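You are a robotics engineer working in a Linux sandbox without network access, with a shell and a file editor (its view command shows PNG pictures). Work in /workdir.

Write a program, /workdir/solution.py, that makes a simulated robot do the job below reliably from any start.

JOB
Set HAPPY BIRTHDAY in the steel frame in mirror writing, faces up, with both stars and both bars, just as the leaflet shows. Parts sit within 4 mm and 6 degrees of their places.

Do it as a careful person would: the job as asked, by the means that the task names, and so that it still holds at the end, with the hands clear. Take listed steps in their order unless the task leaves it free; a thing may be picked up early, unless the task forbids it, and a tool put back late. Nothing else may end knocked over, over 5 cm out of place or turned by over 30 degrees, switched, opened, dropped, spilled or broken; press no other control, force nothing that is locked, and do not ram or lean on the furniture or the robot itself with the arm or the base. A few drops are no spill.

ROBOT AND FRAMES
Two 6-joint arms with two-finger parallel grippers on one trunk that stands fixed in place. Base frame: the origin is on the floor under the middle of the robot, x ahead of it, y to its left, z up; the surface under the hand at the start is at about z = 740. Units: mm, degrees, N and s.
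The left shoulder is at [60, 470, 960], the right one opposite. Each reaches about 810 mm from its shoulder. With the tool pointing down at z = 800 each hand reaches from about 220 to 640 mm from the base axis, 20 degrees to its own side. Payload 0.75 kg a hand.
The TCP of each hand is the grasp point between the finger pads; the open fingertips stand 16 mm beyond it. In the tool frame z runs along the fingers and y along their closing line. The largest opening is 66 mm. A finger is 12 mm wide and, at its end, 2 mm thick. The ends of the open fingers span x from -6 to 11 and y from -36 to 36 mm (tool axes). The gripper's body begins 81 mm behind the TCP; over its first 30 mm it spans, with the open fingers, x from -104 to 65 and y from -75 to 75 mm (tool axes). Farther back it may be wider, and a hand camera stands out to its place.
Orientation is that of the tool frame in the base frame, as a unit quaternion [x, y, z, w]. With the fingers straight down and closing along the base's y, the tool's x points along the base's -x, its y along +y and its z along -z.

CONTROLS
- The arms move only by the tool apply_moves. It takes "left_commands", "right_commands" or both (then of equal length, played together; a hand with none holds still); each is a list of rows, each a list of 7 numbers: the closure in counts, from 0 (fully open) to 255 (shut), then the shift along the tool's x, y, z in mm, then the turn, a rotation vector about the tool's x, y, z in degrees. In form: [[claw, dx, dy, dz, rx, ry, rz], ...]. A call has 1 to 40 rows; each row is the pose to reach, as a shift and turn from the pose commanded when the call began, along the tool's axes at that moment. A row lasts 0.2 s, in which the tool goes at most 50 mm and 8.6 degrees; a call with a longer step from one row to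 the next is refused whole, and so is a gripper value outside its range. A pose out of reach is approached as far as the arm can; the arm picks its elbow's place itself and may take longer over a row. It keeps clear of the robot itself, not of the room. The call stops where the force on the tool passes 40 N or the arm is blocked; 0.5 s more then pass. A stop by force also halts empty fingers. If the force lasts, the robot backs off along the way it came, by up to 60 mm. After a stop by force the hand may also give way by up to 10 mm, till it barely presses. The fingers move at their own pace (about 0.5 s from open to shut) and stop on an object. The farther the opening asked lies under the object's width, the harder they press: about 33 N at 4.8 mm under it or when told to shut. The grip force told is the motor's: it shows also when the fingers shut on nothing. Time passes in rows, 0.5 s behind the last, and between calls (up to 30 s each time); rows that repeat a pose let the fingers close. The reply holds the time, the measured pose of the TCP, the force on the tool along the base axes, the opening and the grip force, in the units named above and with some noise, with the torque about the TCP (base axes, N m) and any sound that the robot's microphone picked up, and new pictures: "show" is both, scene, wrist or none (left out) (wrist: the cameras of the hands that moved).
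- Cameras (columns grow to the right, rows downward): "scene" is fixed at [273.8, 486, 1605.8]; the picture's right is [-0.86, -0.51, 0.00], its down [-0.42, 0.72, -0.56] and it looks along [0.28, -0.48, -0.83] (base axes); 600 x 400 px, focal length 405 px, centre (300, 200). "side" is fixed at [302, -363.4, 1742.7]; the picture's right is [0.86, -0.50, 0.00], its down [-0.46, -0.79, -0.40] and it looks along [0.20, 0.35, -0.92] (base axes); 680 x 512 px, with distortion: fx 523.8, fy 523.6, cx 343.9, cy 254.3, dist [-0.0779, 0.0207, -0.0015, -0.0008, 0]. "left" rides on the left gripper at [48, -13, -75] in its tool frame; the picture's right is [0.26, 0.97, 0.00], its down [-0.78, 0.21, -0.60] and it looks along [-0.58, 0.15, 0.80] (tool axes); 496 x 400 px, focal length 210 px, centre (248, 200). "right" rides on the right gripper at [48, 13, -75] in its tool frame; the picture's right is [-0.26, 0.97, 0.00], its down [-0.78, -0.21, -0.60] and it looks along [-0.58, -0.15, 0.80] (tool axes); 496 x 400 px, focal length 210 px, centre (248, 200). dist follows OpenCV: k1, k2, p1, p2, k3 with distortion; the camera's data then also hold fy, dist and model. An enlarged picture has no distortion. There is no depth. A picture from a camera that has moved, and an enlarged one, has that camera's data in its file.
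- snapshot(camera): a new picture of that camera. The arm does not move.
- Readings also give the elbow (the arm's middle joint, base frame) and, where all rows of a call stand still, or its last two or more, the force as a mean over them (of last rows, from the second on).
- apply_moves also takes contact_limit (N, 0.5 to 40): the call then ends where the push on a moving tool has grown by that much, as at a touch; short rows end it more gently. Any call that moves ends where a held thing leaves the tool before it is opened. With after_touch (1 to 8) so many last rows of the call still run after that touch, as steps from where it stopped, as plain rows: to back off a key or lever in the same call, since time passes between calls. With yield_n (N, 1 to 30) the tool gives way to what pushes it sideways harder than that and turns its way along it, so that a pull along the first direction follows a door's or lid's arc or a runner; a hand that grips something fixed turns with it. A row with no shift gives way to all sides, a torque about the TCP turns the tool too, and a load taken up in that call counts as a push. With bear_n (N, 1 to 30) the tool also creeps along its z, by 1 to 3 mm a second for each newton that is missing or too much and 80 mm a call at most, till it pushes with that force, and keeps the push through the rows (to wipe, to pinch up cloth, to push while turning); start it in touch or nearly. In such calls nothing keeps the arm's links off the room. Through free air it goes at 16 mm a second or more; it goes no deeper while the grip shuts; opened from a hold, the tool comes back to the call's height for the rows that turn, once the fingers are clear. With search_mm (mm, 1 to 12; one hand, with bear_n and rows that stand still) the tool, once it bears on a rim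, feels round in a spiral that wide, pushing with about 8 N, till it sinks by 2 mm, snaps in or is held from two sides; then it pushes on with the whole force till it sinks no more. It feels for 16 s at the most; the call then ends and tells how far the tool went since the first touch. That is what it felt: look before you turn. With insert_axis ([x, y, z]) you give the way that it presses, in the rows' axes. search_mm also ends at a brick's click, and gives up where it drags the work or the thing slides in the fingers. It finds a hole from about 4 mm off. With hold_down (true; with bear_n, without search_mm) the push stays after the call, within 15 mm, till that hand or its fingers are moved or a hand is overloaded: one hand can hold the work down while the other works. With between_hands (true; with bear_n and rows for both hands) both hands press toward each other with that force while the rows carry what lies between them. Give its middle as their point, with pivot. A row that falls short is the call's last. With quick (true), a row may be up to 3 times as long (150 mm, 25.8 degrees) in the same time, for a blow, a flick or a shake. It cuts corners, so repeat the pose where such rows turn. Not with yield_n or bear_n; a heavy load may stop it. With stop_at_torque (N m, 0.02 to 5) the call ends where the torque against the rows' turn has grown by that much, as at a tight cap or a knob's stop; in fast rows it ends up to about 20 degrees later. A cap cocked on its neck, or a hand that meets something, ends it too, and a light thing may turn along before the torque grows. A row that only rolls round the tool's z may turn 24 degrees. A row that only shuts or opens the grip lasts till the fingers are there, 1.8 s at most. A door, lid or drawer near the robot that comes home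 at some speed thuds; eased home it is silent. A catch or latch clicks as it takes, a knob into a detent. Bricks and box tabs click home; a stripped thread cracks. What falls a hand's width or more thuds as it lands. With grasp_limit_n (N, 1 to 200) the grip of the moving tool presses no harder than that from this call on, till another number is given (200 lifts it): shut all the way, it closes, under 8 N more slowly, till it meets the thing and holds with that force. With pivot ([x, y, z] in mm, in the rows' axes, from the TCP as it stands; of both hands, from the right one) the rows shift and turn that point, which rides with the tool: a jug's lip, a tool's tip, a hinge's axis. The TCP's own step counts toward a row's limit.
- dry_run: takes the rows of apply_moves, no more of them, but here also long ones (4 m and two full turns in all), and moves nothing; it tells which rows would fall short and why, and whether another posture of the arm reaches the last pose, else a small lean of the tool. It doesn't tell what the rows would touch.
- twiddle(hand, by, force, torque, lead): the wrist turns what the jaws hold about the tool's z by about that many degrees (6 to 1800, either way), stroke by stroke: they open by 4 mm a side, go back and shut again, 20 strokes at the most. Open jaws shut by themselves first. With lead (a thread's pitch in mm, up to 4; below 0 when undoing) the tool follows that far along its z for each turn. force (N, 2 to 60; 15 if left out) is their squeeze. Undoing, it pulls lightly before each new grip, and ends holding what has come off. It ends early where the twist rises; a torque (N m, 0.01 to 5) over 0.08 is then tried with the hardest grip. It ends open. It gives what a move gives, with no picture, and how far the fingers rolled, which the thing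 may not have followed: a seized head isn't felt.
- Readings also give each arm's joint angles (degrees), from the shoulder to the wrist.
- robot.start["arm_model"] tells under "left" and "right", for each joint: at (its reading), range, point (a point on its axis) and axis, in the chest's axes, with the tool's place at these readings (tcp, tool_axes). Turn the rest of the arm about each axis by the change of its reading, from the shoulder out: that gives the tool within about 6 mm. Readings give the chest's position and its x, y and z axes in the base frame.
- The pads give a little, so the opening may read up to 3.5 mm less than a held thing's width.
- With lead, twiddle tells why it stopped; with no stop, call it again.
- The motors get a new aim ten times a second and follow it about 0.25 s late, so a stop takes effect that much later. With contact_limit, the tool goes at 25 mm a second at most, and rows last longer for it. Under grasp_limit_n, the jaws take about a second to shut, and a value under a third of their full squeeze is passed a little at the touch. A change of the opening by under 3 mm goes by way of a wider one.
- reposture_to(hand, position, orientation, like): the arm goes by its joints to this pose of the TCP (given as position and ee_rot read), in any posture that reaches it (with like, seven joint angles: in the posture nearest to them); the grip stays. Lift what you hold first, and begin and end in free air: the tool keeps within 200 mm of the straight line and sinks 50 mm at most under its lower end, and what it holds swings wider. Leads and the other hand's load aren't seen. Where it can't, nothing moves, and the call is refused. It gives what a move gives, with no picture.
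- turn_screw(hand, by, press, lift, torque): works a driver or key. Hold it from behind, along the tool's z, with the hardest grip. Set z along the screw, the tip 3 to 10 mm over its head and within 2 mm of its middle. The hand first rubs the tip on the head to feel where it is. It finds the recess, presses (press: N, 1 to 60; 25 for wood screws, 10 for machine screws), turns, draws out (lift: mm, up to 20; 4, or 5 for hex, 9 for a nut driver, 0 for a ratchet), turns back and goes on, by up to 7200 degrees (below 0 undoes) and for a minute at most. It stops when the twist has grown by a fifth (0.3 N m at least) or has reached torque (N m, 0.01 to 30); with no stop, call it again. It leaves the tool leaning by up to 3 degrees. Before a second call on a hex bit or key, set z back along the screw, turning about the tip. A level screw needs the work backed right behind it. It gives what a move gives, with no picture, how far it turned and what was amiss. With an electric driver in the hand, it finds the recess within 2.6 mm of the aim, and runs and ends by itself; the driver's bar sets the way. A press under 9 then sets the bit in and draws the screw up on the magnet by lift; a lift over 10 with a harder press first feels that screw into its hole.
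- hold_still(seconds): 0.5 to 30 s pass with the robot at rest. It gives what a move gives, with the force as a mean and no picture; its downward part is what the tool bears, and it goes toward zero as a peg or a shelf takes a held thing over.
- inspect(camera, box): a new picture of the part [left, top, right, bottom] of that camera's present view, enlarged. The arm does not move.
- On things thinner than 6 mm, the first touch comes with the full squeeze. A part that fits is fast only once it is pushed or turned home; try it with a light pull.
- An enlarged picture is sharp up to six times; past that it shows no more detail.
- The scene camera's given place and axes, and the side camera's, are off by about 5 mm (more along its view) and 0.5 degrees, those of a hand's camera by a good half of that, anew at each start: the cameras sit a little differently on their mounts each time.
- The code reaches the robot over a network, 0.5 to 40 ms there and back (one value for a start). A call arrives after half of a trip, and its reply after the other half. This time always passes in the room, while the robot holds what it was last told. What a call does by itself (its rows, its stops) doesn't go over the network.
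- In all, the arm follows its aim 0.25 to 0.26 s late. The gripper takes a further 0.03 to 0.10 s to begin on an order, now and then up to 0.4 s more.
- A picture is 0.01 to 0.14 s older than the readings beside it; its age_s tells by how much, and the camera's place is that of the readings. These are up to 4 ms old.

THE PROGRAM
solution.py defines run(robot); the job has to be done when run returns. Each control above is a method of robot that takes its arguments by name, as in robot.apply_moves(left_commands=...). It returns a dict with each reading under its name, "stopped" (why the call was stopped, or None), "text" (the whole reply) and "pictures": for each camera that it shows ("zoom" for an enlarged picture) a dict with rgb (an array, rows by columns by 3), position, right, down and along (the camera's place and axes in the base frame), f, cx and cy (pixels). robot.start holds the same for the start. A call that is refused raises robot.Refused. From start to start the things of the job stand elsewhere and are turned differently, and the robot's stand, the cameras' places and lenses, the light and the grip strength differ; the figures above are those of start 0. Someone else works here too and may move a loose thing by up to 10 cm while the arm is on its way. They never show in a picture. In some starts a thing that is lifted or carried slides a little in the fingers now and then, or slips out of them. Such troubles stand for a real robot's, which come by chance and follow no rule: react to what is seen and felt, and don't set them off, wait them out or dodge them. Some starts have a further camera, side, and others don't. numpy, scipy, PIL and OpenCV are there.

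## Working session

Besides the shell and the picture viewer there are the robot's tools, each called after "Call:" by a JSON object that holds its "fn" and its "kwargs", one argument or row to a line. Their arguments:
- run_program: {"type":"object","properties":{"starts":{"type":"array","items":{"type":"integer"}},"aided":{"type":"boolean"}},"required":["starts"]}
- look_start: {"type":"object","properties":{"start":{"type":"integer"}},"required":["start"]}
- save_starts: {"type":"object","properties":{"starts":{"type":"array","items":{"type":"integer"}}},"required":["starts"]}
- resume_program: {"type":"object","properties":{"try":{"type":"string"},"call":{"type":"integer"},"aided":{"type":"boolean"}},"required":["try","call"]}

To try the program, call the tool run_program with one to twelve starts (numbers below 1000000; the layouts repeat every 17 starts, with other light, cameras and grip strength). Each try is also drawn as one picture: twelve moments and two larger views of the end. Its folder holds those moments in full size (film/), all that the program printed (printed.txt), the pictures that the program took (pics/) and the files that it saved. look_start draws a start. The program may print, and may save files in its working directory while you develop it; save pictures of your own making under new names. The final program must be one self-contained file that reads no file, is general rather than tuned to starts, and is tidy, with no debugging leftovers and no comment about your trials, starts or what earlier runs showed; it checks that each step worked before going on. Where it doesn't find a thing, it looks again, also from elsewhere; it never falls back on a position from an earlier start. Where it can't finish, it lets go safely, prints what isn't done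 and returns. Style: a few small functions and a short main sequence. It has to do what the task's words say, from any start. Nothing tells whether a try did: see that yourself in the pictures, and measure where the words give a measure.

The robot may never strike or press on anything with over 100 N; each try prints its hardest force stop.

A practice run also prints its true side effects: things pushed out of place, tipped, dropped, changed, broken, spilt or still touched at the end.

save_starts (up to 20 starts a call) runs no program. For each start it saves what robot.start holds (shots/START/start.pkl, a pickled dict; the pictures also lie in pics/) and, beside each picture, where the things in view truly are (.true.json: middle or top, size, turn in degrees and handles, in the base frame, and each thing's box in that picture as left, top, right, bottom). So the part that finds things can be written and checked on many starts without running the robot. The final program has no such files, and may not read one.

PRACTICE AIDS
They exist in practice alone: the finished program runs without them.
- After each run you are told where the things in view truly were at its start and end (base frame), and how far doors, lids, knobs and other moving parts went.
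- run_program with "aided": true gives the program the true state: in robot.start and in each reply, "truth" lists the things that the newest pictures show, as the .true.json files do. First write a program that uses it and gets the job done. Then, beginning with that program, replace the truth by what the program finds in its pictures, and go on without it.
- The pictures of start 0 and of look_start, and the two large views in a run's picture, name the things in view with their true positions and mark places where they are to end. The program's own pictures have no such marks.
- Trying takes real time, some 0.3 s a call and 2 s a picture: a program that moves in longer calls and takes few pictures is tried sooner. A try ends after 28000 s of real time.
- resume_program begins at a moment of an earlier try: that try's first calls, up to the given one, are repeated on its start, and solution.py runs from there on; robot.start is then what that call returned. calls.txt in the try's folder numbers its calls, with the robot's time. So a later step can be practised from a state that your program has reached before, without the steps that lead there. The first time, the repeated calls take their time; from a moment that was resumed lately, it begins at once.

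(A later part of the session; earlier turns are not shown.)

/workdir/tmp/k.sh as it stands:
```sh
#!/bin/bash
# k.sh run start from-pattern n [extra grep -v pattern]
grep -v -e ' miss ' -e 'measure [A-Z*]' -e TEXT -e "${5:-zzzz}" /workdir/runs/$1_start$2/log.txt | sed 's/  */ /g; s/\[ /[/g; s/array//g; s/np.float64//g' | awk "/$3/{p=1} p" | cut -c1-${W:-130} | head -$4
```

```bash
cd /workdir; cat dev/p3.py dev/p4.py
```

```text
# ---------------------------------------------------------------- arms

SIDES = {"left": 1, "right": -1}
LOWEST, HIGHEST = np.array([-170, -100, -67, -170, 5, -174]), np.array([170, 69.5, 84, 170, 124, 174])
FRICTION = np.array([0.56, 1.15, 0.75, 0.2, 0.2, 0.3])  # how far a joint's aim turns back before it follows
WIDEST = 66.0
CLEAR = TABLE + 55  # what moves at this height passes over everything


def arm_pose(side, joints):
    return (shift(60, 470 * SIDES[side], 960) @ turn("ZY", *joints[:2]) @ shift(60, 0, 300) @ turn("y", joints[2])
            @ shift(300) @ turn("XYX", *joints[3:]) @ turn("y", 90) @ shift(z=200))


def arm_joints(side, tool):
    """The joint angles for a pose of the tool; out of reach, those of the stretched arm."""
    x, y, z = carry(tool, (0, 0, -200)) - (60, 470 * SIDES[side], 960)
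    upper, span = np.hypot(60, 300), np.linalg.norm([x, y, z])
    rise = np.arctan2(z, np.hypot(x, y))
    near, far = np.arccos(np.clip([(span ** 2 + 3600) / (2 * upper * span), (span ** 2 - 3600) / (600 * span)], -1, 1))
    waist, shoulder, slope = np.degrees([np.arctan2(y, x), np.arctan2(300, 60) - rise - near, far - rise])
    wrist = inverse(turn("ZY", waist, slope)) @ tool @ turn("y", -90)
    return np.r_[waist, shoulder, slope - shoulder, Rotation.from_matrix(wrist[:3, :3]).as_euler("XYX", degrees=True)]


def pointing(heading, pitch=0.0, roll=0.0):
    """Fingers down. At heading 0 they close along y, and the camera sits towards -x."""
    return turn("z", heading) @ turn("y", 180) @ turn("yx", pitch, roll)


def rows_between(side, start, end):
    """Poses of the tool from one set of joint angles to another, each within a row's step of the last."""
    step = difference(arm_pose(side, end), arm_pose(side, start))
    count = int(max(np.linalg.norm(step[:3]) / 45, np.linalg.norm(step[3:]) / 7.5, abs(end - start).max() / 10)) + 1
    return [arm_pose(side, joints) for joints in np.linspace(start, end, count + 1)[1:]]


class Hand:
    """One arm. Poses are true ones, of the point midway between the fingertips unless said otherwise."""

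    def __init__(self, robot, side):
        self.robot, self.side, self.sign = robot, side, SIDES[side]
        self.note(robot.start)
        self.rest_at(self.reading)
        self.opening = WIDEST
        self.tips, self.tips_known = shift(4, 0, 16), False
        self.bias, self.biases = np.zeros(6), {}
        self.load = None

    def note(self, reply):
        rotation = Rotation.from_quat(reply[self.side + "_ee_rot"]).as_matrix()
        self.reading, self.width = pose(reply[self.side + "_position"], rotation), reply[self.side + "_width"]
        self.joints, self.posture = arm_joints(self.side, self.reading), reply[self.side + "_joint angles"]
        self.picture = (reply.get("pictures") or {}).get(self.side)
        self.force = np.array(reply[self.side + "_wrist_force"])  # DEV
        self.clock = reply["clock"]  # DEV
        self.truth = reply.get("truth")  # DEV

    def rest_at(self, command):
        self.command, self.aim, self.adrift = command, self.joints, False
        self.way, self.sag = np.zeros(6), np.zeros(6)

    @property
    def place(self):
        return moved(self.reading, self.bias) @ self.tips

    def joints_for(self, place):
        return arm_joints(self.side, moved(place @ inverse(self.tips), -self.bias))

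    def reaches(self, place, elbow=-45.0):
        """Whether a pose lies within the joints' ranges, with the elbow no straighter than given."""
        joints = self.joints_for(place)
        return bool(np.all(joints > LOWEST + 3) and np.all(joints < HIGHEST - 3) and joints[2] > elbow)

    def fingers(self, pitch):
        """Fingers down and closing along y, with the wrist leaning towards the hand's own side."""
        return pointing(90 + 90 * self.sign, pitch)

    def within_reach(self, place, below=0.0):
        """The pose, leaning ahead round a point below it no more than the arm needs to come from above."""
        pivot = shift(*place[:3, 3] - (0, 0, below))
        for lean in range(0, 32, 2):
            leaning = pivot @ turn("y", -lean) @ inverse(pivot) @ place
            if all(self.reaches(shift(z=z) @ leaning, -40 - 0.6 * lean) for z in (0, 35)):
                return leaning
        raise OutOfReach(f"the {self.side} hand does not reach that far")

    def overlook(self, place):
        """A pose from which the camera looks down on a place."""
        return self.within_reach(upright(*place[:3, 3], -90) @ shift(self.sign * 10, -20, 135) @ self.fingers(20), 220)

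    def send(self, commands, look=False, **options):
        """Play commanded poses of the tool. Tells whether they ran to their end."""
        claw = float(np.clip(255 * (1 - self.opening / WIDEST), 0, 255))
        for first in range(0, len(commands), 40):
            batch = commands[first:first + 40]
            rows = [[claw, *map(float, untwist(inverse(self.command) @ command))] for command in batch]
            show = "wrist" if look and first + 40 >= len(commands) else "none"
            reply = self.robot.apply_moves(**{self.side + "_commands": rows}, show=show, **options)
            self.note(reply)
            self.command = batch[-1]
            trace(self, reply)  # DEV
            if reply["stopped"]:
                log("  STOPPED", reply["stopped"])  # DEV
                self.rest_at(self.reading)
            elif "out of reach" in reply["text"]:
                self.adrift = True
            if self.load and self.width < self.load.width - 5:
                self.load.lose()
            if reply["stopped"]:
                return False
        return True

    def follow(self, course, free=True, look=False):
        """Run through joint angles, each led by its friction. A free run also learns how they sag."""
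        commands = []
        for joints in course:
            moving = abs(joints - self.aim) > 0.03
            way = np.where(moving, np.sign(joints - self.aim), self.way)
            lead = way * FRICTION / 2 - self.sag
            if not commands and np.any(way != self.way):
                commands.append(self.aim + lead)
            self.aim, self.way = np.where(moving, joints, self.aim), way
            commands.append(self.aim + lead)
        commands = np.clip(commands + commands[-1:], LOWEST, HIGHEST)
        starts = [arm_joints(self.side, self.command), *commands]
        done = self.send([row for pair in zip(starts, commands) for row in rows_between(self.side, *pair)], look)
        if done and free:
            log("    ", self.side, "miss", difference(self.reading, arm_pose(self.side, self.aim)), "dq", self.joints - self.aim, "way", self.way, "t", self.clock)  # DEV
            record(self.side, self.joints, self.aim, commands[-1], self.way, len(course), self.clock)  # DEV
            self.aim, self.sag = self.joints, self.sag + 0.7 * (self.joints - commands[-1] + lead)
        return done

    def relax(self):
        """Stop pressing on whatever the hand touches."""
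        self.aim, self.way = self.joints, np.zeros(6)
        self.follow([self.aim], free=False)

    def go(self, *places, pace=30.0, free=True, look=False):
        """Move along straight lines, pace to a row, and slow down towards the end of each."""
        start, course = moved(arm_pose(self.side, self.aim), self.bias) @ self.tips, [self.aim]
        for end in places:
            step, roll = difference(end, start), course[-1][5]
            count = int(max(np.linalg.norm(step[:3]) / pace, np.linalg.norm(step[3:]) / 5.5) + 1.5)
            shares = np.r_[np.arange(1, count) / (count - 0.6), 1.0]
            line = np.array([self.joints_for(moved(start, step * share)) for share in shares])
            line[:, 5] = roll + shares * (line[-1, 5] - roll)
            start, course = end, [*course, *line]
        return self.follow(course[1:], free, look)

    def anchor(self):
        """Command the present pose outright, as the rows cannot once the robot has cut one short."""
        log("ANCHOR", self.adrift, self.sag)  # DEV
        here = self.reading
        self.note(self.robot.reposture_to(hand=self.side, position=here[:3, 3].tolist(), like=list(self.posture),
                                          orientation=Rotation.from_matrix(here[:3, :3]).as_quat().tolist()))
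        self.rest_at(here)

    def travel(self, goal, look=False):
        """Rise clear of what stands on the table, then go to a pose and come down on it from above."""
        clear = CLEAR + (self.load.hang if self.load else 5)
        for _ in range(3):
            if self.place[2, 3] < clear - 10:
                self.go(shift(z=clear - self.place[2, 3]) @ self.place, pace=15)
        stops = [shift(z=clear - goal[2, 3]) @ goal] if goal[2, 3] < clear - 4 else []
        if not self.go(*stops, goal, pace=35, look=look):
            raise Trouble(f"the {self.side} hand was stopped on its way")
        if self.adrift or abs(self.sag[:3]).max() > 3.5:
            self.anchor()
            self.go(goal, look=look)
        if np.linalg.norm(difference(goal, self.place)[:3]) > 15:
            self.go(goal, look=look)

    def park(self):
        self.travel(shift(400, 330 * self.sign, 880) @ pointing(90 * self.sign, 15))

    def settle(self, goal, sideways, height):
        """Work off what a move has left over, unless something is in the way. Returns what is left."""
        sag = self.sag
        for attempt in range(7):
            miss = difference(goal, self.place)
            if np.hypot(*miss[:2]) < sideways and abs(miss[2]) < height and np.linalg.norm(miss[3:]) < 1.2:
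                break
            if attempt == 6 or attempt >= 2 and miss[2] < -4.5 or not self.go(goal):
                self.sag = sag
                self.relax()
                break
        log("   settled", attempt, difference(goal, self.place))  # DEV
        return np.linalg.norm(difference(goal, self.place)[:3])

    def grip(self, opening, **options):
        self.opening = opening
        self.send([self.command] * 2, **options)

    def view(self, around=None, size=50.0):
        """The present picture of the hand's camera, or an enlarged one of size round a point."""
        if self.picture is None:
            self.picture = self.robot.snapshot(camera=self.side)["pictures"][self.side]
        correction, picture = moved(self.reading, self.bias) @ inverse(self.reading), self.picture
        if around is not None:
            picture = enlarged(self.robot, self.side, View(picture, correction), around, size)
        view = View(picture, correction)
        for side in (-1, 1):
            view.cover(carry(self.place, (FINGER + (0, self.width / 2 + 1, 0)) * (1, side, 1)))
        return view

    def find_tips(self):
        """The camera sits a little differently each time, so see where the open fingertips lie for it."""
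        view = self.view()
        view.covered[:] = 0
        outline = placed(fingertip_outline(self.width + 0.7), self.place)
        motion, share = fit(view, outline, self.place, (3, 3, 3, 0.3, 0.3, 0.3))
        if share > 0.7:
            self.tips, self.tips_known = self.tips @ inverse(self.place) @ motion @ self.place, True
        log("tips", self.side, untwist(self.tips), share)  # DEV


def enlarged(robot, camera, view, around, size):
    rows, columns = view.covered.shape
    width = np.clip(size * view.focal / carry(inverse(view.eye), around)[2], columns / 6, columns)
    half = np.array([width, width * rows / columns]) / 2
    middle = np.clip(view.pixels(around), half, (columns, rows) - half)
    box = [int(value) for value in (*(middle - half), *(middle + half))]
    return robot.inspect(camera=camera, box=box)["pictures"]["zoom"]


# ---------------------------------------------------------------- what lies on the table

NEAR, FAR, FINE = (2.5, 2.5, 1.2, 0.7, 0.7, 0.7), (8, 8, 5, 3, 3, 3), (1.2, 1.2, 0.8, 0.4, 0.4, 0.4)
FLAT, ANYHOW = (2.5, 2.5, 0, 0, 0, 3), (5, 5, 6, 4, 4, 3)


class Holder:
    """A type case or the frame. It is what a hand's pose is corrected against."""

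    def __init__(self, name, outline, rim, around, yaws):
        self.name, self.outline, self.rim, self.around, self.yaws = name, outline, rim, around, yaws
        self.place = None

    def gap(self, place):
        """How far a pose lies outside the rim."""
        return np.max(abs((inverse(self.place) @ place)[:2, 3]) - self.rim[:, :2].max(axis=0))


class Part:
    """A block or a bar, with its pose in the axes of the holder that it lies in or near."""

    def __init__(self, kind, holder, place, spread=FLAT):
        self.kind, self.holder, self.spread, self.slot = kind, holder, spread, None
        self.place, self.overhang, self.pushes = place, None, 0

    @property
    def place(self):
        return self.holder.place @ self.local

    @place.setter
    def place(self, place):
        self.local = inverse(self.holder.place) @ place


def guises(kind):
    """The kinds as which a part may turn up."""
    return ["blue", "fallen"] if kind in ("blue", "fallen") else [kind]


def measure(view, kind, place, spread, solids=()):
    """The pose of a part that is expected near place, and the share of its outline that is seen there."""
    pivot, spread = place @ shift(z=SIZES[kind][2]), np.multiply(spread, (1, 1, 1, kind != "fallen", 1, 1))
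    motion, share = fit(view, placed(part_outline(kind), place), pivot, spread, solids)
    log("  measure", kind, untwist(inverse(pivot) @ motion @ pivot), share, likeness(view, kind, motion @ place) if kind in WIDTHS else "")  # DEV
    if (0.5 < share < 0.75) or kind not in WIDTHS or spread[2] > 2: show(kind, view, placed(part_outline(kind), motion @ place), solids=solids)  # DEV
    return motion @ place, share


def confirmed(view, kind, place, spread, solids=()):
    """The measured pose of a part, or None if what is seen near place is not that part."""
    place, share = measure(view, kind, place, spread, solids)
    if kind in WIDTHS:
        return place if share > 0.7 and likeness(view, kind, place) > 0.62 else None
    detail, least = (ends_outline(kind), 0.3) if kind == "brown" else (knob_outline(kind), 0.5)
    clear = fit(view, placed(detail, place), place, (1, 0, 0, 0, 0, 0), solids)[1]
    log("     ends", clear)  # DEV
    return place if share > 0.62 and clear > least else None


def blocks_in(view, kinds, around, half, yaws):
    """The kinds and poses of the blocks that a view shows near a pose, the clearest first."""
    seen = [(likeness(view, kind, place) + 0.3 * score, kind, place)
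            for kind in kinds for place, score in search(view, glyph_outline(kind), around, half, yaws, 1.2, 3)
            if score > 0.45 and view.plan(place @ shift(z=BODY), 15, 1)[1].all()]
    return [(kind, place) for score, kind, place in sorted(seen, key=lambda item: -item[0]) if score > 1.02]


def bars_in(view, kinds, around, half, yaws, spread):
    """The kinds and poses of the bars that a view shows near a pose."""
    for kind in kinds:
        middle = np.linspace((-70, 0, SIZES[kind][2]), (70, 0, SIZES[kind][2]), 30)
        guesses = [place @ turn("z", half_turn) for place, score in search(view, bar_outline(kind), around, half, yaws, 0.5, 2)
                   if score > 0.3 and coloured(view, kind, carry(place, middle)).mean() > 0.5 for half_turn in (0, 180)]
        for guess in guesses:
            log("  bar", kind, brief(guess))  # DEV
            place = confirmed(view, kind, guess, spread)
            if place is not None:
                yield kind, place
                break


def overhang(view, bar):
    """Where a bar in the frame shows over a wall, as a point and the way outwards. None if it is down."""
    x, y, middle = INNER_X + 2.5, INNER_Y + 2.5, bar.local[1, 3]
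    rim = rectangle(-x, x, -y, y, WALL_HEIGHT, 0, STEEL)
    rim = rim[(middle - 16 < rim[:, 1]) & (rim[:, 1] < middle + 5)]
    rim = rim[coloured(view, bar.kind, carry(bar.holder.place, rim[:, :3]))]
    along, end = rim[rim[:, 3] == 0], max(rim[rim[:, 3] < 0], rim[rim[:, 3] > 0], key=len)
    points = end if 8 * (len(end) - 2) > len(along) else along
    log("  overhang", bar.kind, len(along), len(end))  # DEV
    return (points[:, :3].mean(axis=0), points[0, 3:6]) if len(points) > 1 else None


class Bench:
    """The robot's two hands and what it knows of the things on the table."""

    def __init__(self, robot):
        self.robot, self.parts, self.lost, self.reviewed = robot, [], [], False
        self.hands = {side: Hand(robot, side) for side in SIDES}
        self.frame = Holder("frame", frame_outline(), frame_outline(), upright(450, 0, FRAME_FLOOR, -90), range(-88, 90, 4))
        self.cases = {side: Holder(side + " case", case_outline(), rim_outline(), upright(520, 270 * sign, CASE_FLOOR, -90),
                                   range(-45, 46, 3)) for side, sign in SIDES.items()}
        self.holders = self.frame, *self.cases.values()

    @property
    def set_parts(self):
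        return [part for part in self.parts if part.slot]

    def hand_for(self, place):
        return self.hands["left" if place[1, 3] > 0 else "right"]

    def holder_at(self, place):
        return min(self.holders, key=lambda holder: holder.gap(place))

    def solids(self, but=None):
        boxes = [solid(part.kind, part.place) for part in self.parts if part is not but]
        boxes += [solid(hand.load.kind, hand.load.place) for hand in self.hands.values() if hand.load]
        return boxes + walls(self.frame.place)

    def is_free(self, place, but=None):
        return all(np.linalg.norm(part.place[:2, 3] - place[:2, 3]) > 11 for part in self.parts if part is not but)

    def make_room(self, hand):
        for other in self.hands.values():
            if other is not hand and other.sign * other.place[1, 3] < 200:
                other.park()

    def overviews(self):
        """Views of the whole table, from ever other places."""
        fixed = [name for name in ("scene", "side") if name in self.robot.start["pictures"]]
        for x, y, z, heading in ((320, 430, 960, 25), (330, 200, 1020, 0), (400, 330, 1000, 60)):
            for hand in self.hands.values():
                if not hand.load:
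                    hand.travel(shift(x, y * hand.sign, z) @ pointing(heading * hand.sign))
            yield [View(self.robot.snapshot(camera=name)["pictures"][name]) for name in fixed]
            yield [hand.view() for hand in self.hands.values()]

    def locate(self, holder, views=None):
        """Find a holder roughly."""
        for views in itertools.chain([views] if views else [], self.overviews()):
            found = [search(view, holder.rim, holder.around, 250, holder.yaws, 0.3)[0] for view in views]
            place, score = max(found, key=lambda item: item[1])
            log("locate", holder.name, brief(place), score)  # DEV
            if score > 0.6:
                holder.place = place
                return
        raise Trouble(f"the {holder.name} was not found")

    def sight(self, hand, holder, spread, marks=()):
        """The error of the hand's reading by which it would see the holder in place, and how well that fits."""
        outline, before = np.vstack([placed(holder.outline, holder.place), *marks]), hand.bias
        for stage in (spread, FINE):
            motion, share = fit(hand.view(), outline, hand.place, stage, self.solids())
            hand.bias = difference(inverse(motion) @ moved(hand.reading, hand.bias), hand.reading)
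        log("  align", hand.side, holder.name, hand.bias, share)  # DEV
        if share < 0.9 or hand.load: show(holder.name[:4], hand.view(), outline, solids=self.solids())  # DEV
        bias, hand.bias = hand.bias, before
        return share, bias

    def align(self, hand, holder, least):
        """Correct the hand's pose by how it sees the holder. Tells whether the holder was there.

        A full hand hides much of the frame, so the letters that are set serve as marks too.
        """
        letters = [placed(glyph_outline(part.kind)[::3], part.place) for part in self.set_parts
                   if hand.load and part.holder is holder and part.kind in WIDTHS]
        share, bias = 0, None
        for spread, marks in [(NEAR, letters), (FAR, letters), (NEAR, [])][holder not in hand.biases:]:
            if share < 0.86:
                share, bias = max((share, bias), self.sight(hand, holder, spread, marks), key=lambda item: item[0])
        if share > least:
            hand.bias = hand.biases[holder] = bias
        return share > least

    def forget(self, holder):
        for hand in self.hands.values():
            hand.biases.pop(holder, None)

    def refind(self, hand, holder):
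        """Take a holder's place from a view of all of it."""
        self.forget(holder)
        for _ in range(3):
            expected, yaws, tries = holder.place, range(-45, 46, 3), []
            hand.travel(hand.overlook(expected), look=True)
            if not hand.tips_known:
                hand.find_tips()
            for holder.place, _ in (*search(hand.view(), holder.outline, expected, 130, yaws, 0.3, 2),
                                    *search(hand.view(), holder.rim, expected, 130, yaws, 0.15, 2), (expected, 0)):
                tries.append((*self.sight(hand, holder, FAR), holder.place))
                if tries[-1][0] > 0.93:
                    break
            share, bias, place = max(tries, key=lambda item: item[0])
            if share > 0.78:
                seen = inverse(moved(hand.reading, bias)) @ place
                hand.bias = hand.biases[holder] = np.where([1, 1, 0, 0, 0, 1], hand.bias, bias)
                seen = moved(hand.reading, hand.bias) @ seen
                holder.place = upright(*seen[:2, 3], expected[2, 3], yaw_of(seen))
                log("refound", holder.name, brief(holder.place))  # DEV
                return
            holder.place = expected
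            self.locate(holder)
        raise Trouble(f"the {hand.side} hand does not see the {holder.name}")

    def visit(self, hand, holder, aim):
        """Take the hand to the pose aim() by a holder and align it there, wherever the holder has got to."""
        self.make_room(hand)
        for attempt in range(3):
            if attempt or not any(holder in each.biases for each in self.hands.values()):
                self.refind(hand, holder)
            hand.bias = hand.biases.get(holder, hand.bias)
            hand.travel(aim(), look=True)
            if hand.load and holder is self.frame:
                hand.load.look()
            if self.align(hand, holder, 0.78 - 0.07 * attempt) or holder.gap(hand.place) > 25:
                return
        raise Trouble(f"the {hand.side} hand does not see the {holder.name}")

    def add(self, holder, found):
        for kind, place in found:
            if self.is_free(place):
                self.parts.append(Part(kind, holder, place))
                log("  read", kind, brief(self.parts[-1].local))  # DEV

    def take_stock(self, hand):
        case = self.cases[hand.side]
        for y in (-60, 0, 70):
            self.visit(hand, case, lambda: hand.overlook(case.place @ shift(0, y)))
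            middle = case.place @ shift(0, y)
            self.add(case, blocks_in(hand.view(middle[:3, 3], 270), WIDTHS, middle, 100, (-8, 0, 8)))
        self.add(case, bars_in(hand.view(), ("brown", "blue"), case.place @ shift(0, 90), 40, range(-12, 13, 3), FLAT))

    def lose(self, part):
        log("MISSING", part.kind, brief(part.place))  # DEV
        self.parts.remove(part)
        self.lost.append((part.kind, part.place))

    def spot(self, kind, x, y, yaw):
        """Look down on a point. Returns a part of a kind that is seen there and not yet known, or None."""
        around = upright(max(x, 280), max(y, -450), TABLE, yaw)
        hand, holder = self.hand_for(around), self.holder_at(around)
        around[2, 3], hand.opening = holder.place[2, 3] if holder.gap(around) < 0 else TABLE, WIDEST
        with suppress(OutOfReach):
            self.visit(hand, holder, lambda: hand.overlook(around))
            view = hand.view(around[:3, 3], 270) if kind in WIDTHS else hand.view()
            show("seek", view)  # DEV
            for yaws in (range(-36, 37, 6), range(42, 320, 6)) if kind in WIDTHS else (range(-90, 90, 3),):
                for seen, place in (blocks_in(view, [kind], around, 110, yaws) if kind in WIDTHS
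                                    else bars_in(view, guises(kind), around, 110, yaws, ANYHOW)):
                    if self.is_free(place):
                        return Part(seen, holder, place, ANYHOW)
        return None

    def seek(self, kind, last):
        """Look for a part round where it was last, then all over the table."""
        ring = last[:2, 3] + [(0, 0), (70, 0), (0, 70), (0, -70), (-70, 0)]
        grid = itertools.product((290, 410, 530, 640), range(-450, 451, 130))
        for point in (*ring, *sorted(grid, key=lambda point: np.linalg.norm(point - last[:2, 3]))):
            part = self.spot(kind, *point, yaw_of(last))
            part = part and self.spot(kind, *part.place[:2, 3], yaw_of(part.place))
            if part:
                log("  FOUND", part.kind, brief(part.place))  # DEV
                return self.parts.append(part)
        raise Trouble(f"the {kind} was not found")

    def recheck(self, view, part):
        """Take a part's pose anew from a view. Tells whether it is still at or near its place."""
        def guesses():
            yield part.place
            outline, half = (glyph_outline(part.kind), 20) if part.kind in WIDTHS else (bar_outline(part.kind), 35)
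            for place, _ in search(view, outline, part.place, half, range(-24, 25, 3), 1.2, 2):
                yield place

        for guess in guesses():
            place = confirmed(view, part.kind, guess, part.spread, self.solids(but=part))
            if place is not None and self.is_free(place, but=part):
                part.place = place
                return True
        return False

    def verify(self, view, part):
        """Take the pose of a part that is set from a view. Of the blue bar only the knob stands clear."""
        part.overhang = None if part.kind in WIDTHS else overhang(view, part)
        if part.overhang or part.kind != "blue":
            return bool(part.overhang) or self.recheck(view, part)
        guess = self.frame.place @ shift(0, part.slot.y - 1.5)
        motion, share = fit(view, placed(knob_outline("blue"), guess), guess, (2, 2, 0, 0, 0, 0))
        part.place = motion @ guess
        log("  knob", brief(part.local), share)  # DEV
        return share > 0.8

    def review(self, hand):
        """Look down on the frame and take the poses of the parts that are set, but not of a bar between two rows."""
        hand.opening = WIDEST
        unseen = [part for part in self.set_parts if part.kind != "brown" or part is self.set_parts[-1]]
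        for x, y, z in ((0, 11, 105), (40, 5, 100), (-20, 25, 100), (0, -30, 120)):
            self.visit(hand, self.frame, lambda: hand.within_reach(
                self.frame.place @ shift(-hand.sign * x, y, z) @ hand.fingers(18), 150))
            view = hand.view(carry(self.frame.place, (0, 0, BODY)), 260) if unseen else None
            unseen = [part for part in unseen if not self.verify(view, part)]
            if view: show("review", view, *[placed(part_outline(part.kind), part.place) for part in self.set_parts])  # DEV
            if not unseen:
                break
        log("REVIEW", " ".join(f"{p.kind}({p.local[0, 3] - p.slot.x:.1f} {p.local[1, 3] - p.slot.y:.1f} {yaw_of(p.local):.0f})" for p in self.set_parts), "unseen", [p.kind for p in unseen], "t", hand.clock)  # DEV
        for part in unseen:
            self.lose(part)
        self.reviewed = True
```

```bash
cd /workdir; cat dev/p5.py dev/x2.py dev/devlog.py
```

```text
# ---------------------------------------------------------------- handling

Slot = namedtuple("Slot", "kind x y toward")
NEAREST_AIM = 236.0  # a hand that aims any nearer would meet the robot's body
FARTHEST_FRAME = 350.0


def line(kinds, y, toward):
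    """The places of parts that are packed, one after the other, against the wall that lies toward."""
    ends = np.cumsum([SIZES[kind][0] for kind in kinds])
    return [Slot(kind, toward * (INNER_X - end + SIZES[kind][0] / 2), y, toward) for kind, end in zip(kinds, ends)]


def forme():
    """All places in the frame, in the order in which they are filled."""
    slots, edge_y = [], INNER_Y
    for kinds, toward in (("*YPPAH*", -1), (["brown"], 1), ("BIRTHDAY", 1), (["blue"], 1)):
        depth = SIZES[kinds[0]][1]
        slots += line(kinds, edge_y - depth / 2, toward)
        edge_y -= depth
    return slots


FORME = forme()


class Load:
    """A part in a hand. It is steered by its own pose in the axes of the holder that it is over."""

    def __init__(self, bench, hand, part, held):
        self.bench, self.hand, self.kind, self.holder = bench, hand, part.kind, part.holder
        self.held, self.width, self.seen, self.last_seen = held, hand.width, False, part.place
        self.slots = []
        bench.parts.remove(part)
        hand.load = self

    @property
    def hang(self):
        """How far the part's underside lies below the fingertips."""
        return inverse(self.held)[2, 3]

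    @property
    def place(self):
        return self.hand.place @ self.held

    @property
    def local(self):
        return inverse(self.holder.place) @ self.place

    def tips(self, local):
        return self.holder.place @ local @ inverse(self.held)

    def lose(self):
        self.hand.load = None
        log("LOST", self.kind, brief(self.place), "t", self.hand.clock)  # DEV
        self.bench.lost.append((self.kind, moved(self.place, difference(self.last_seen, self.place) / 2)))
        raise Trouble(f"the {self.kind} slipped out")

    def look(self):
        """See how the part sits in the fingers."""
        if self.kind in WIDTHS:
            view = self.hand.view(carry(self.place, (0, 0, BODY)), 95)
            spreads = (2, 1, 1.5, 0.4, 0.4, 0.7), (5, 1.5, 5, 1, 5, 1)
        else:
            view, spreads = self.hand.view(), ((2, 1.5, 1.5, 1, 1.5, 1.5), (4, 4, 5, 5, 5, 3))
        place, share = measure(view, self.kind, self.place, spreads[0])
        if share < 0.8:
            place, share = max((place, share), measure(view, self.kind, self.place, spreads[1]), key=lambda item: item[1])
        self.seen = share > 0.7
        if self.seen:
            self.held, self.last_seen = inverse(self.hand.place) @ place, place

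    def hover(self, holder, local, lookout=shift(z=45)):
        """Carry the part to just over a pose, by way of a place from which the camera sees the holder."""
        self.holder = holder
        self.bench.visit(self.hand, holder, lambda: self.tips(lookout @ local))
        self.tell("hover")  # DEV
        if holder is self.bench.frame and not self.seen:
            raise Trouble(f"the {self.kind} does not sit well in the fingers")
        self.hand.settle(self.tips(shift(z=31) @ local), 2.0, 4.0)

    def steer(self, local):
        self.hand.go(self.tips(local), pace=10)
        self.hand.settle(self.tips(local), 2.5, 2.0)
        self.tell("steered")  # DEV

    def slide(self, local):
        self.hand.go(self.tips(local), pace=4, free=False)
        self.tell("slid")  # DEV

    def sink(self, local):
        """Slide to a pose, aiming lower while the part stays high. Tells whether it is down in the frame."""
        extra = 0.0
        for _ in range(3):
            self.slide(shift(z=-extra) @ local)
            miss = self.local[2, 3] - local[2, 3]
            if miss < 2.5 or extra >= 8:
                break
            extra = min(extra + miss, 8)
        return miss < 4.5 and self.hand.width < self.width + 0.5

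    def enter(self, course):
        """Slide along course(lead), aiming ever farther beyond what guides the part, until it gets down."""
        for lead in (4, 8, 12):
            *approach, end = course(lead)
            for local in approach:
                self.slide(local)
            if self.sink(end):
                return
        self.stuck()

    def stuck(self):
        self.hand.relax()
        raise Trouble(f"the {self.kind} does not go in")

    def release(self, slot=None):
        """Let go and draw the fingers up."""
        hand = self.hand
        hand.relax()
        self.tell("relaxed")  # DEV
        place = upright(*self.place[:2, 3], FRAME_FLOOR if slot else TABLE, yaw_of(self.place))
        part = Part(self.kind, self.holder, place, FLAT if slot else ANYHOW)
        part.slot, hand.load = slot, None
        self.bench.parts.append(part)
        hand.grip(self.width + {"brown": 9, "blue": 24}.get(self.kind, 13))
        hand.go(shift(z=40) @ hand.place, pace=12)

    def tell(self, what):  # DEV
        log("  ", what, self.kind, brief(self.local), truly(self.hand, brief(self.local)), "F", self.hand.force, "w", self.hand.width)  # DEV


def grips(hand, kind, slot, bite):
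    """Poses of the fingertips in the axes of a part, best first. On a block they keep clear of its neighbour."""
    if kind == "blue":
        return [shift(z=KNOB_TOP - 13) @ pointing(heading, pitch) for heading, pitch in ((90, -10), (-90, 10))]
    if kind == "fallen":
        return [shift(0, 19, SIZES[kind][2] / 2) @ pointing(90, pitch) @ shift(z=6) for pitch in (28, 5)]
    along = -hand.sign * 18 if kind == "brown" else -slot.toward * 3
    return [shift(along, 0, SIZES[kind][2] - bite) @ turn("z", half_turn) @ hand.fingers(pitch)
            for half_turn in (0, 180) for pitch in (15, 24, 32)]


def grasp_for(bench, hand, part, slot):
    """A grip that the arm can take both where the part lies and at its slot, and the pose for it here."""
    bite = 7.0 if part.kind == "brown" else 4.5 if bench.frame.gap(part.place) < 0 else 8.0
    for grip in grips(hand, part.kind, slot, bite):
        if part.kind != slot.kind or all(hand.reaches(bench.frame.place @ shift(slot.x, slot.y, z) @ grip) for z in (0, 40)):
            with suppress(OutOfReach):
                return grip, hand.within_reach(part.place @ grip)
    raise OutOfReach(f"the {part.kind} lies out of reach")


def pick(bench, hand, part, slot):
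    opening = SIZES[part.kind][1] + (10 if bench.frame.gap(part.place) < 0 else 17)
    hand.opening, hand.bias = opening, hand.biases.get(part.holder, hand.bias)
    for _ in range(2):
        expected = part.place
        bench.visit(hand, part.holder, lambda: shift(z=35) @ grasp_for(bench, hand, part, slot)[1])
        closely = part.kind in WIDTHS and part.spread is ANYHOW
        if not bench.recheck(hand.view(carry(part.place, (0, 0, BODY)), 90) if closely else hand.view(), part):
            bench.lose(part)
            raise Trouble(f"the {part.kind} is not where it was")
        if np.linalg.norm(difference(part.place, expected)) < 8:
            break
    grip, grasp = grasp_for(bench, hand, part, slot)
    log("grasp", part.kind, brief(grasp), hand.joints_for(grasp))  # DEV
    if not hand.go(grasp, pace=15) or hand.settle(grasp, 1.5, 1.2) > 3.5:
        raise Trouble(f"the fingers do not get down to the {part.kind}")
    tips, line = inverse(part.place) @ hand.place, grip[:3, 1]
    squared = moved(tips, np.r_[-line * (line @ tips[:3, 3]), np.degrees(np.cross(tips[:3, 1], line))])
    hand.grip(0, grasp_limit_n=200)
    log("gripped", part.kind, hand.width, difference(squared, grip), "t", hand.clock)  # DEV
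    if abs(hand.width + 1 - (2 * KNOB_RADIUS if slot.kind == "blue" else SIZES[part.kind][1])) > 2.5:
        hand.grip(opening)
        raise Trouble(f"the fingers did not close on the {part.kind}")
    return Load(bench, hand, part, inverse(squared))


def set_aside(bench, load):
    """Stand a part on the table in front of a type case, clear of other things."""
    others = np.vstack([placed(holder.rim, holder.place) for holder in bench.holders]
                       + [placed(body_outline(part.kind), part.place) for part in bench.parts])
    spots = [upright(x, y * load.hand.sign, TABLE, yaw) for yaw in (-90, 90) for x in (370, 310) for y in (210, 270, 330, 390)]
    spot = max(spots, key=lambda spot: load.hand.reaches(spot @ inverse(load.held))
               * min(cdist(placed(body_outline(load.kind), spot)[:, :2], others[:, :2]).min(), 35))
    case = bench.cases[load.hand.side]
    load.hover(case, inverse(case.place) @ spot, shift(z=55))
    load.steer(inverse(case.place) @ spot @ shift(z=1))
    load.release()


def room_for(bench, slot):
    """The x and y at which a part would just touch its neighbours, as they stand now."""
    ends, edges = [INNER_X], [INNER_Y]
    for part in bench.set_parts:
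        half = abs(part.local[:2, :2]) @ SIZES[part.kind][:2] / 2
        if part.slot.y == slot.y:
            ends.append(slot.toward * part.local[0, 3] - half[0])
        else:
            edges.append(part.local[1, 3] - half[1])
    width, depth, _ = SIZES[slot.kind]
    return slot.toward * (min(ends) - width / 2), min(edges) - depth / 2


def lay_block(bench, load, slot):
    """Lower a block well clear of its neighbours and slide it up to the last one; a bar closes the row later.

    Where there is no room for that, it slides over the wall, pushes the row together and then goes down.
    """
    x, y = room_for(bench, slot)[0] - 6 * slot.toward, slot.y - (7 if slot.y > 0 else 10)
    height = max(WALL_HEIGHT + 2.5 - load.hang, 1.0)
    load.hover(bench.frame, shift(x, y))
    if abs(x) + WIDTHS[slot.kind] / 2 > INNER_X - 4 and x * slot.toward < 0:
        load.steer(shift(x, y, WALL_HEIGHT + 2))
        load.enter(lambda lead: [shift(slot.x + lead * slot.toward, y, z) for z in (WALL_HEIGHT, height)])
        return
    load.steer(shift(x, y, height + 0.5))
    if load.local[2, 3] > height + 5:
        load.stuck()
    for lead in (1, 4, 7):
        load.sink(shift(slot.x + lead * slot.toward, y, height))
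        if (slot.x - load.local[0, 3]) * slot.toward < 2:
            break


def lay_bar(bench, load, slot):
    """Dip one end of a bar into the frame, slide it up to the wall and lower the other end.

    The brown bar keeps room for a finger behind it. The blue one is slid up to the row first.
    """
    x, y = slot.x - 6 * slot.toward, room_for(bench, slot)[1] - (17 if slot.kind == "brown" else 5)
    level, dip = shift(z=WALL_HEIGHT + 1.5), shift(z=10) @ turn("y", 5 * slot.toward)

    def course(lead):
        end, back = slot.x + (lead + 4) * slot.toward, y if slot.kind == "brown" else slot.y + lead + 6
        return [shift(x, back) @ level, shift(x, back) @ dip, shift(end + 2 * slot.toward, back) @ dip, shift(end, back)]

    load.hover(bench.frame, shift(x, y), shift(z=45) if slot.kind == "brown" else shift(0, 65, 55))
    load.steer(shift(x, y) @ level)
    load.enter(course)


def push(bench, hand, *points):
    """Push with the shut fingers from one point of the frame to another."""
    start, end = (bench.frame.place @ shift(*point) @ hand.fingers(15) for point in points)
    hand.opening = 1
    hand.travel(shift(z=30) @ start)
    hand.settle(shift(z=30) @ start, 2.5, 4)
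    hand.go(start, pace=12)
    hand.go(end, pace=4, free=False)
    log("pushed", points, brief(inverse(bench.frame.place) @ hand.place))  # DEV
    hand.go(start, shift(z=30) @ start, pace=12)


def push_home(bench, hand, bar):
    """Push a bar off the wall that it rests on or, once it is down, with its row against the far wall."""
    bar.pushes += 1
    if bar.overhang:
        point, outward = bar.overhang
        push(bench, hand, point + 26 * outward + (0, 0, 6), point - 5 * outward + (0, 0, 6))
        return
    half, lagging_side = SIZES[bar.kind][1] / 2, np.clip(-8 * yaw_of(bar.local), -40, 40)
    x, y, _ = carry(bar.local, (lagging_side, -half, 0))
    push(bench, hand, (x, max(y - 12, (y - INNER_Y) / 2), 6), (x, bar.slot.y - half + 4, 6))
    expect_locked(bench)


def pinch_frame(bench, hand):
    """Shut the fingers on the frame's near wall."""
    def grasp():
        return hand.within_reach(bench.frame.place @ shift(0, -INNER_Y - WALL / 2, 3) @ hand.fingers(20))

    hand.opening = 42
    bench.visit(hand, bench.frame, lambda: shift(z=35) @ grasp())
    if not hand.go(grasp(), pace=15) or hand.settle(grasp(), 2, 1.5) > 4:
        raise Trouble("the fingers do not get down to the frame")
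    hand.grip(0, grasp_limit_n=200)
    log("pinch", hand.width)  # DEV
    if abs(hand.width - WALL) > 4:
        hand.grip(42)
        raise Trouble("the fingers did not close on the frame")


def pull_frame(bench, hand, lane):
    """Draw the pinched frame some way towards the robot. Lifting its wall a little eases that."""
    start, yaw, lift = hand.place[:3, 3], yaw_of(bench.frame.place), 6.0
    aim = here = start[:2]
    for _ in range(15):
        if aim[0] <= NEAREST_AIM or start[0] - here[0] > 160 or hand.width < 8:
            break
        ahead = np.array([max(here[0] - 90, NEAREST_AIM), lane]) - here
        lead = aim - here + ahead * 25 / np.linalg.norm(ahead)
        aim = np.maximum(here + lead * min(1, 80 / np.linalg.norm(lead)), (NEAREST_AIM, -np.inf))
        place = upright(*aim, start[2] + lift, -90 + (yaw + 90) * np.exp((here[0] - start[0]) / 80))
        if not hand.go(hand.within_reach(place @ hand.fingers(20)), pace=8, free=False):
            aim = hand.place[:2, 3]
        here, lift = hand.place[:2, 3], np.clip(lift + start[2] + 2 - hand.place[2, 3], 0, 12)
        log("drag", aim, brief(hand.place), lift, hand.width, hand.force)  # DEV
    for _ in range(2):
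        hand.go(shift(z=start[2] - hand.place[2, 3]) @ hand.place, free=False)
    hand.grip(42)
    wall = upright(*hand.place[:2, 3], FRAME_FLOOR, yaw_of(hand.place @ inverse(hand.fingers(20))))
    bench.frame.place = wall @ shift(0, INNER_Y + WALL / 2)
    bench.forget(bench.frame)


def draw_frame(bench):
    """Draw the frame out from between the cases, towards where both arms reach all of it."""
    hand = bench.hand_for(bench.frame.place)
    left, right = (placed(case.rim, case.place)[:, 1] for case in bench.cases.values())
    pinch_frame(bench, hand)
    pull_frame(bench, hand, np.clip(-15, right.max() + 115, left.min() - 115))
    bench.refind(hand, bench.frame)


# ---------------------------------------------------------------- the job

def survey(bench):
    views = [View(picture) for name, picture in bench.robot.start["pictures"].items() if name not in SIDES]
    for holder in bench.holders:
        bench.locate(holder, views)
    for hand in bench.hands.values():
        bench.take_stock(hand)


def sits_well(part, locked):
    """Whether a part is in its place or, as long as no bar locks its row, near enough to be pushed there."""
    miss = abs(np.array([part.local[0, 3] - part.slot.x, part.local[1, 3] - part.slot.y, yaw_of(part.local)]))
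    return not part.overhang and np.all(miss < ((3.5, 3.8, 5) if locked else (12, 23, 15)))


def parts_in_place(bench):
    """The parts that fill the first slots as they should."""
    parts, good = {part.slot: part for part in bench.set_parts}, []
    for slot in FORME:
        locked = any(other.kind not in WIDTHS and other.y <= slot.y for other in parts)
        if slot not in parts or not sits_well(parts[slot], locked):
            break
        good.append(parts[slot])
    return good


def fetch(bench, slot, part):
    """Pick a part up for a slot. It gets three tries there before it is set aside.

    A fallen bar is set aside at once, turned so far that it drops back on to its underside.
    """
    hand = bench.hand_for(part.place)
    if bench.frame not in hand.biases:
        bench.review(hand)
    bench.reviewed = bench.frame.gap(part.place) > 10
    load = pick(bench, hand, part, slot)
    if part.kind == "fallen":
        load.kind, load.held = "blue", inverse(shift(z=KNOB_TOP - 6) @ pointing(90, -42) @ shift(z=6))
    else:
        load.slots = [slot] * 3


def lay(bench, load):
    slot, bench.reviewed = load.slots.pop(), False
    (lay_block if slot.kind in WIDTHS else lay_bar)(bench, load, slot)
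    load.release(slot)
    if slot.kind == "blue":
        expect_locked(bench)


def expect_locked(bench):
    for part in bench.set_parts:
        part.local[1, 3] = part.slot.y


def set_next(bench, hand, good):
    """Set the next part, or first put right or take out what lies wrong in the frame."""
    slot = FORME[len(good)]
    wrong = [part for part in bench.parts if part not in good and bench.frame.gap(part.place) < 10]
    last = wrong[-1] if wrong else None
    if last and last.slot and last.pushes < 4 and (last.overhang or last.kind == "brown"):
        bench.reviewed = False
        push_home(bench, hand, last)
    elif last and (len(wrong) > 1 or slot.kind not in guises(last.kind)):
        bench.reviewed = False
        own_slot = last.slot or next(each for each in FORME if each.kind in guises(last.kind))
        pick(bench, bench.hand_for(last.place), last, own_slot)
    else:
        stock = wrong or [part for part in bench.parts if part.kind in guises(slot.kind) and not part.slot]
        if stock:
            fetch(bench, slot, stock[0])
        else:
            bench.lost.append((slot.kind, bench.frame.around))


def advance(bench):
    """Take the step that the state of things calls for. Tells whether the job is done."""
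    loads = [hand.load for hand in bench.hands.values() if hand.load]
    nearest = min(bench.hands.values(), key=lambda hand: bench.frame.gap(hand.place))
    if loads:
        (lay if loads[0].slots else set_aside)(bench, loads[0])
    elif bench.frame.place[0, 3] > FARTHEST_FRAME:
        draw_frame(bench)
    elif not bench.reviewed:
        bench.review(nearest)
    elif bench.lost:
        bench.seek(*bench.lost[0])
        del bench.lost[0]
    elif len(parts_in_place(bench)) < len(FORME):
        set_next(bench, nearest, parts_in_place(bench))
    else:
        return True
    return False


def work(bench):
    """Go on through troubles until the job is done or the same one keeps coming back."""
    troubles, surveyed = Counter(), False
    for _ in range(180):
        try:
            if not surveyed:
                survey(bench)
                surveyed = True
            if advance(bench):
                return
        except (Trouble, bench.robot.Refused) as trouble:
            log("TROUBLE", trouble)  # DEV
            troubles[str(trouble)] += 1
            if troubles[str(trouble)] > 6:
                raise Trouble(trouble) from trouble
    raise Trouble("the parts do not stay in their places")


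def clear_hands(bench):
    for hand in bench.hands.values():
        with suppress(Trouble, bench.robot.Refused):
            if hand.load:
                set_aside(bench, hand.load)
        with suppress(Trouble, bench.robot.Refused):
            hand.opening = WIDEST
            hand.park()


def run(robot):
    bench = Bench(robot)
    try:
        work(bench)
    except Trouble as trouble:
        missing = [slot.kind for slot in FORME[len(parts_in_place(bench)):]]
        print(f"Not done: {trouble}. Not in place: {' '.join(missing)}")
    clear_hands(bench)
    log("THE END")  # DEV


import os as _os, re as _re
_START = int((_re.findall(r"start(\d+)", _os.getcwd()) or [-1])[-1])
log("CWD", _os.getcwd(), _START)
_rng = np.random.default_rng(abs(_START))
_lay_bar, _done = lay_bar, set()


def lay_bar(bench, load, slot):
    if slot.kind in _done:
        return _lay_bar(bench, load, slot)
    _done.add(slot.kind)
    mode = _START % 3
    y = room_for(bench, slot)[1] - (17 if slot.kind == "brown" else 5)
    dx = -6 if mode == 0 else 7 if mode == 1 else 0
    log("SABOTAGE", slot.kind, mode)
    if slot.kind == "brown" and mode == 2:
        return _lay_bar(bench, load, slot)
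    load.hover(bench.frame, shift(dx, y), shift(z=45) if slot.kind == "brown" else shift(0, 65, 55))
    load.steer(shift(dx, y, 15))
    if slot.kind == "blue":
        load.slide(shift(dx, slot.y + 10, 15))
        load.steer(shift(dx, slot.y - (7.5 if mode == 2 else 1), 14))
    load.slide(shift(*load.local[:2, 3], 10))
import time as _time, pickle as _pickle
np.set_printoptions(precision=2, suppress=True, linewidth=220)
_LOG = open("log.txt", "w")
_COUNT = [0]
def log(*a):
    print(*[round(float(x), 2) if isinstance(x, (float, np.floating)) else x for x in a], file=_LOG, flush=True)
def show(tag, view, *outlines, solids=()):
    im = np.clip(np.exp(view.log) - 25, 0, 255).astype(np.uint8)
    cv2.drawContours(im, cv2.findContours(view.covered, cv2.RETR_LIST, cv2.CHAIN_APPROX_NONE)[0], -1, (255, 0, 255), 1)
    for o, col in zip(outlines, itertools.cycle([(0, 255, 0), (0, 255, 255), (255, 255, 0)])):
        for u in silhouette(view, o, solids)[1]:
            cv2.circle(im, (int(u[0] * 16), int(u[1] * 16)), 10, col, -1, cv2.LINE_AA, 4)
    _COUNT[0] += 1
    name = f"v{_COUNT[0]:03d}_{tag.replace('*', 'star')}"
    cv2.putText(im, name, (4, 14), 0, 0.5, (255, 255, 255), 1, cv2.LINE_AA)
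    cv2.imwrite(name + ".jpg", np.ascontiguousarray(im[..., ::-1]), [1, 88])
    log("   [", name, "]")
def brief(place):
    return np.r_[place[:3, 3], Rotation.from_matrix(place[:3, :3]).as_euler("xyz", degrees=True)]


def record(*a):
    with open("moves.pkl", "ab") as f: _pickle.dump(a, f)
def truly(hand, near):
    things = hand.truth["things"] if isinstance(hand.truth, dict) else hand.truth
    fr = [t for t in things or [] if "frame" in t["name"]]
    if not fr: return ""
    F = upright(*fr[0]["centre"][:2], 750, fr[0]["yaw"])
    rest = [(carry(inverse(F), t["centre"]) - (0, 0, 11.5), t) for t in things if t is not fr[0]]
    if not rest: return ""
    p, t = min(rest, key=lambda x: np.linalg.norm(x[0] - near[:3]))
    return f"TRUE {t['name'][-3:]} {p} {t['yaw'] - fr[0]['yaw']} {t['tilt']}"


_CALLS = open("calls.log", "w")
def trace(hand, reply):
    extra = [l for l in reply["text"].split("\n") if not l.startswith(("left_", "right_", "chest", "clock", "right joints", "left joints"))]
    print(reply["clock"], hand.side, "cmd", hand.command[:3, 3], "off", difference(hand.reading, hand.command), "F", hand.force, "w", hand.width, *extra, file=_CALLS, flush=True)
    if extra: log("  TEXT", *extra)
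```

```bash
cd /workdir; tmp/k.sh 024 14 'SABOTAGE blue' 90
```

```text
SABOTAGE blue 2
 measure blue [0.53 0.08 -3.69 -0.82 0.45 -1.98] 0.96 
 [v042_blue ]
 align right frame [2.08 8.65 5.54 -1.07 -1.99 0.49] 0.93
 [v043_fram ]
 hover blue [-6.78 18.44 62.31 -0.08 1.72 -1.93] F [-4. -5.5 -1.3] w 13.2
 settled 2 [-0.44 1.94 0.57 0.39 -0.07 0.16]
 settled 1 [0.06 -1.87 -1.61 -0.75 0.21 0.1 ]
 steered blue [-2.17 -52.82 16.61 0.11 0.77 -0.1 ] F [-0.2 0.6 1. ] w 13.2
 slid blue [-2.78 -32.49 15.95 -0.51 -0.23 0.8 ] F [-5.5 -5.7 0.8] w 13.2
 settled 1 [1.57 -0.59 -0.82 -0.25 0.07 -0.17]
 steered blue [-0.49 -41.81 14.82 0.04 0.26 0.17] F [2.7 6.5 -2.6] w 13.2
 slid blue [-2.41 -41.95 14.22 -0.08 0.4 -0.04] F [-2.5 -7.4 3.6] w 13.3
 relaxed blue [-2.08 -44.19 14.14 -0.54 0.27 -0.29] F [-1.6 -2.8 -1.8] w 13.3
 align right frame [-1.12 4.5 1.28 -2.28 -1.51 0.86] 0.98
 overhang blue 58 4
 [v044_review ]
REVIEW *(0.2 -0.4 0) Y(0.2 -0.3 -0) P(0.2 -0.2 -0) P(0.1 -0.2 0) A(0.0 -0.2 0) H(0.3 -0.2 -0) *(0.7 -0.3 -0) brown(0.3 0.0 0) B(-0
 settled 0 [-2.04 -0.11 -2.72 -0.16 0.22 0.2 ]
pushed (([0.26, -73.6 , 19. ]), ([0.26, -42.6 , 19. ])) [-1.18 -46.61 18.92 -179.73 -15.16 -179.98]
 align right frame [-1.6 3.88 1.41 -2.06 -1.29 0.94] 1.0
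 overhang blue 62 8
 [v045_review ]
REVIEW *(0.2 -0.8 0) Y(0.3 -0.7 -0) P(0.4 -0.6 -0) P(0.3 -0.5 0) A(0.2 -0.5 0) H(0.5 -0.6 -0) *(0.8 -0.7 -0) brown(0.3 0.0 0) B(-0
 settled 0 [-0.9 -0.91 -1.74 -0.12 0.27 -0.32]
pushed (([-2.54, -73.6 , 19. ]), ([-2.54, -42.6 , 19. ])) [-3.49 -46.98 20.02 -179.83 -15.03 -179.91]
 align right frame [-1.62 3.82 1.59 -1.96 -1.32 0.9 ] 1.0
 overhang blue 62 8
 [v046_review ]
REVIEW *(0.3 -0.8 0) Y(0.4 -0.7 -0) P(0.5 -0.5 -0) P(0.4 -0.5 0) A(0.4 -0.5 0) H(0.7 -0.5 -0) *(1.0 -0.6 0) brown(0.3 0.0 0) B(0.3
 settled 0 [-1.83 -0.77 -1.44 -0.22 0.29 -0.12]
pushed (([-2.54, -73.6 , 19. ]), ([-2.54, -42.6 , 19. ])) [-3.37 -46.73 19.3 -179.66 -15.04 -179.49]
 align right frame [-1.53 3.33 1.39 -1.89 -1.31 0.88] 1.0
 overhang blue 61 8
 [v047_review ]
REVIEW *(0.4 -0.7 0) Y(0.5 -0.6 -0) P(0.7 -0.5 -0) P(0.5 -0.5 0) A(0.4 -0.5 0) H(0.7 -0.5 -0) *(1.0 -0.7 0) brown(0.3 0.0 0) B(0.2
 settled 0 [-1.55 -0.44 -1.86 -0.29 0.28 -0.11]
pushed (([-3.8, -73.6, 19. ]), ([-3.8, -42.6, 19. ])) [-5.01 -46.35 19.19 -179.92 -14.98 179.95]
 align right frame [-1.51 3.45 1.5 -1.85 -1.32 0.92] 1.0
 overhang blue 61 8
 [v048_review ]
REVIEW *(0.3 -0.6 0) Y(0.4 -0.6 0) P(0.6 -0.4 -0) P(0.5 -0.4 0) A(0.4 -0.4 0) H(0.7 -0.4 0) *(1.0 -0.5 0) brown(0.3 0.0 0) B(0.2 -
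 align right frame [-5.92 7.36 -0.24 -1.52 -1.39 1.3 ] 0.41
 [v049_fram ]
 align right frame [-13.54 -11.81 -24.71 -3.55 -6.56 0.61] 0.62
 [v050_fram ]
 align right frame [-5.92 7.36 -0.24 -1.52 -1.39 1.3 ] 0.41
 [v051_fram ]
 align right frame [-3.36 5.45 0.99 -1.88 -2.35 0.56] 0.57
 [v052_fram ]
 align right frame [-1.07 2.26 0.4 -1.89 -0.89 0.88] 0.53
 [v053_fram ]
 align right frame [-5.17 6.18 1.17 -1.52 -2.51 0.47] 0.57
 [v054_fram ]
 align right frame [2.88 3.27 -0.9 -2.66 1.31 0.81] 0.62
 [v055_fram ]
 align right frame [-13.83 7.6 0.83 -2.62 -1.83 0.74] 0.57
 [v056_fram ]
locate frame [328.33 -48.33 750. 0. 0. -98. ] 0.49
locate frame [505. -235. 750. 0. 0. -2.] 0.26
locate frame [328.33 -48.33 750. 0. 0. -98. ] 0.49
locate frame [311.67 -41.67 750. 0. 0. -94. ] 0.38
locate frame [328.33 -48.33 750. 0. 0. -98. ] 0.48
locate frame [608.33 -228.33 750. 0. 0. -178. ] 0.23
TROUBLE the frame was not found
 align right frame [-2.54 6.73 0.32 -2.19 -1.79 0.83] 0.66
 [v057_fram ]
 align right frame [2.41 6.06 -1.34 -1.85 1.52 0.7 ] 0.6
 [v058_fram ]
 align right frame [-8.67 -1.27 0.42 -2.11 -1.62 7.06] 0.76
 [v059_fram ]
 align right frame [-1.38 9.7 10.88 -2.81 -0.94 1.01] 0.39
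 [v060_fram ]
 align right frame [-13.68 8.68 0.2 -2.91 -1.78 0.87] 0.6
 [v061_fram ]
locate frame [328.33 -48.33 750. 0. 0. -98. ] 0.49
locate frame [471.67 -248.33 750. 0. 0. -90. ] 0.25
locate frame [328.33 -48.33 750. 0. 0. -98. ] 0.48
locate frame [311.67 -41.67 750. 0. 0. -94. ] 0.38
locate frame [328.33 -48.33 750. 0. 0. -98. ] 0.47
locate frame [478.33 241.67 750. 0. 0. -90. ] 0.23
TROUBLE the frame was not found
 align right frame [-2.19 4.56 0.41 -1.58 -1.9 0.63] 0.58
 [v062_fram ]
 align right frame [1.05 2.12 -1.43 -2.78 1.24 0.81] 0.59
 [v063_fram ]
 align right frame [-3.95 6.26 0.47 -1.53 -2.05 0.58] 0.61
 [v064_fram ]
 align right frame [2.64 2.82 -1.3 -2.55 1.13 0.77] 0.6
 [v065_fram ]
```

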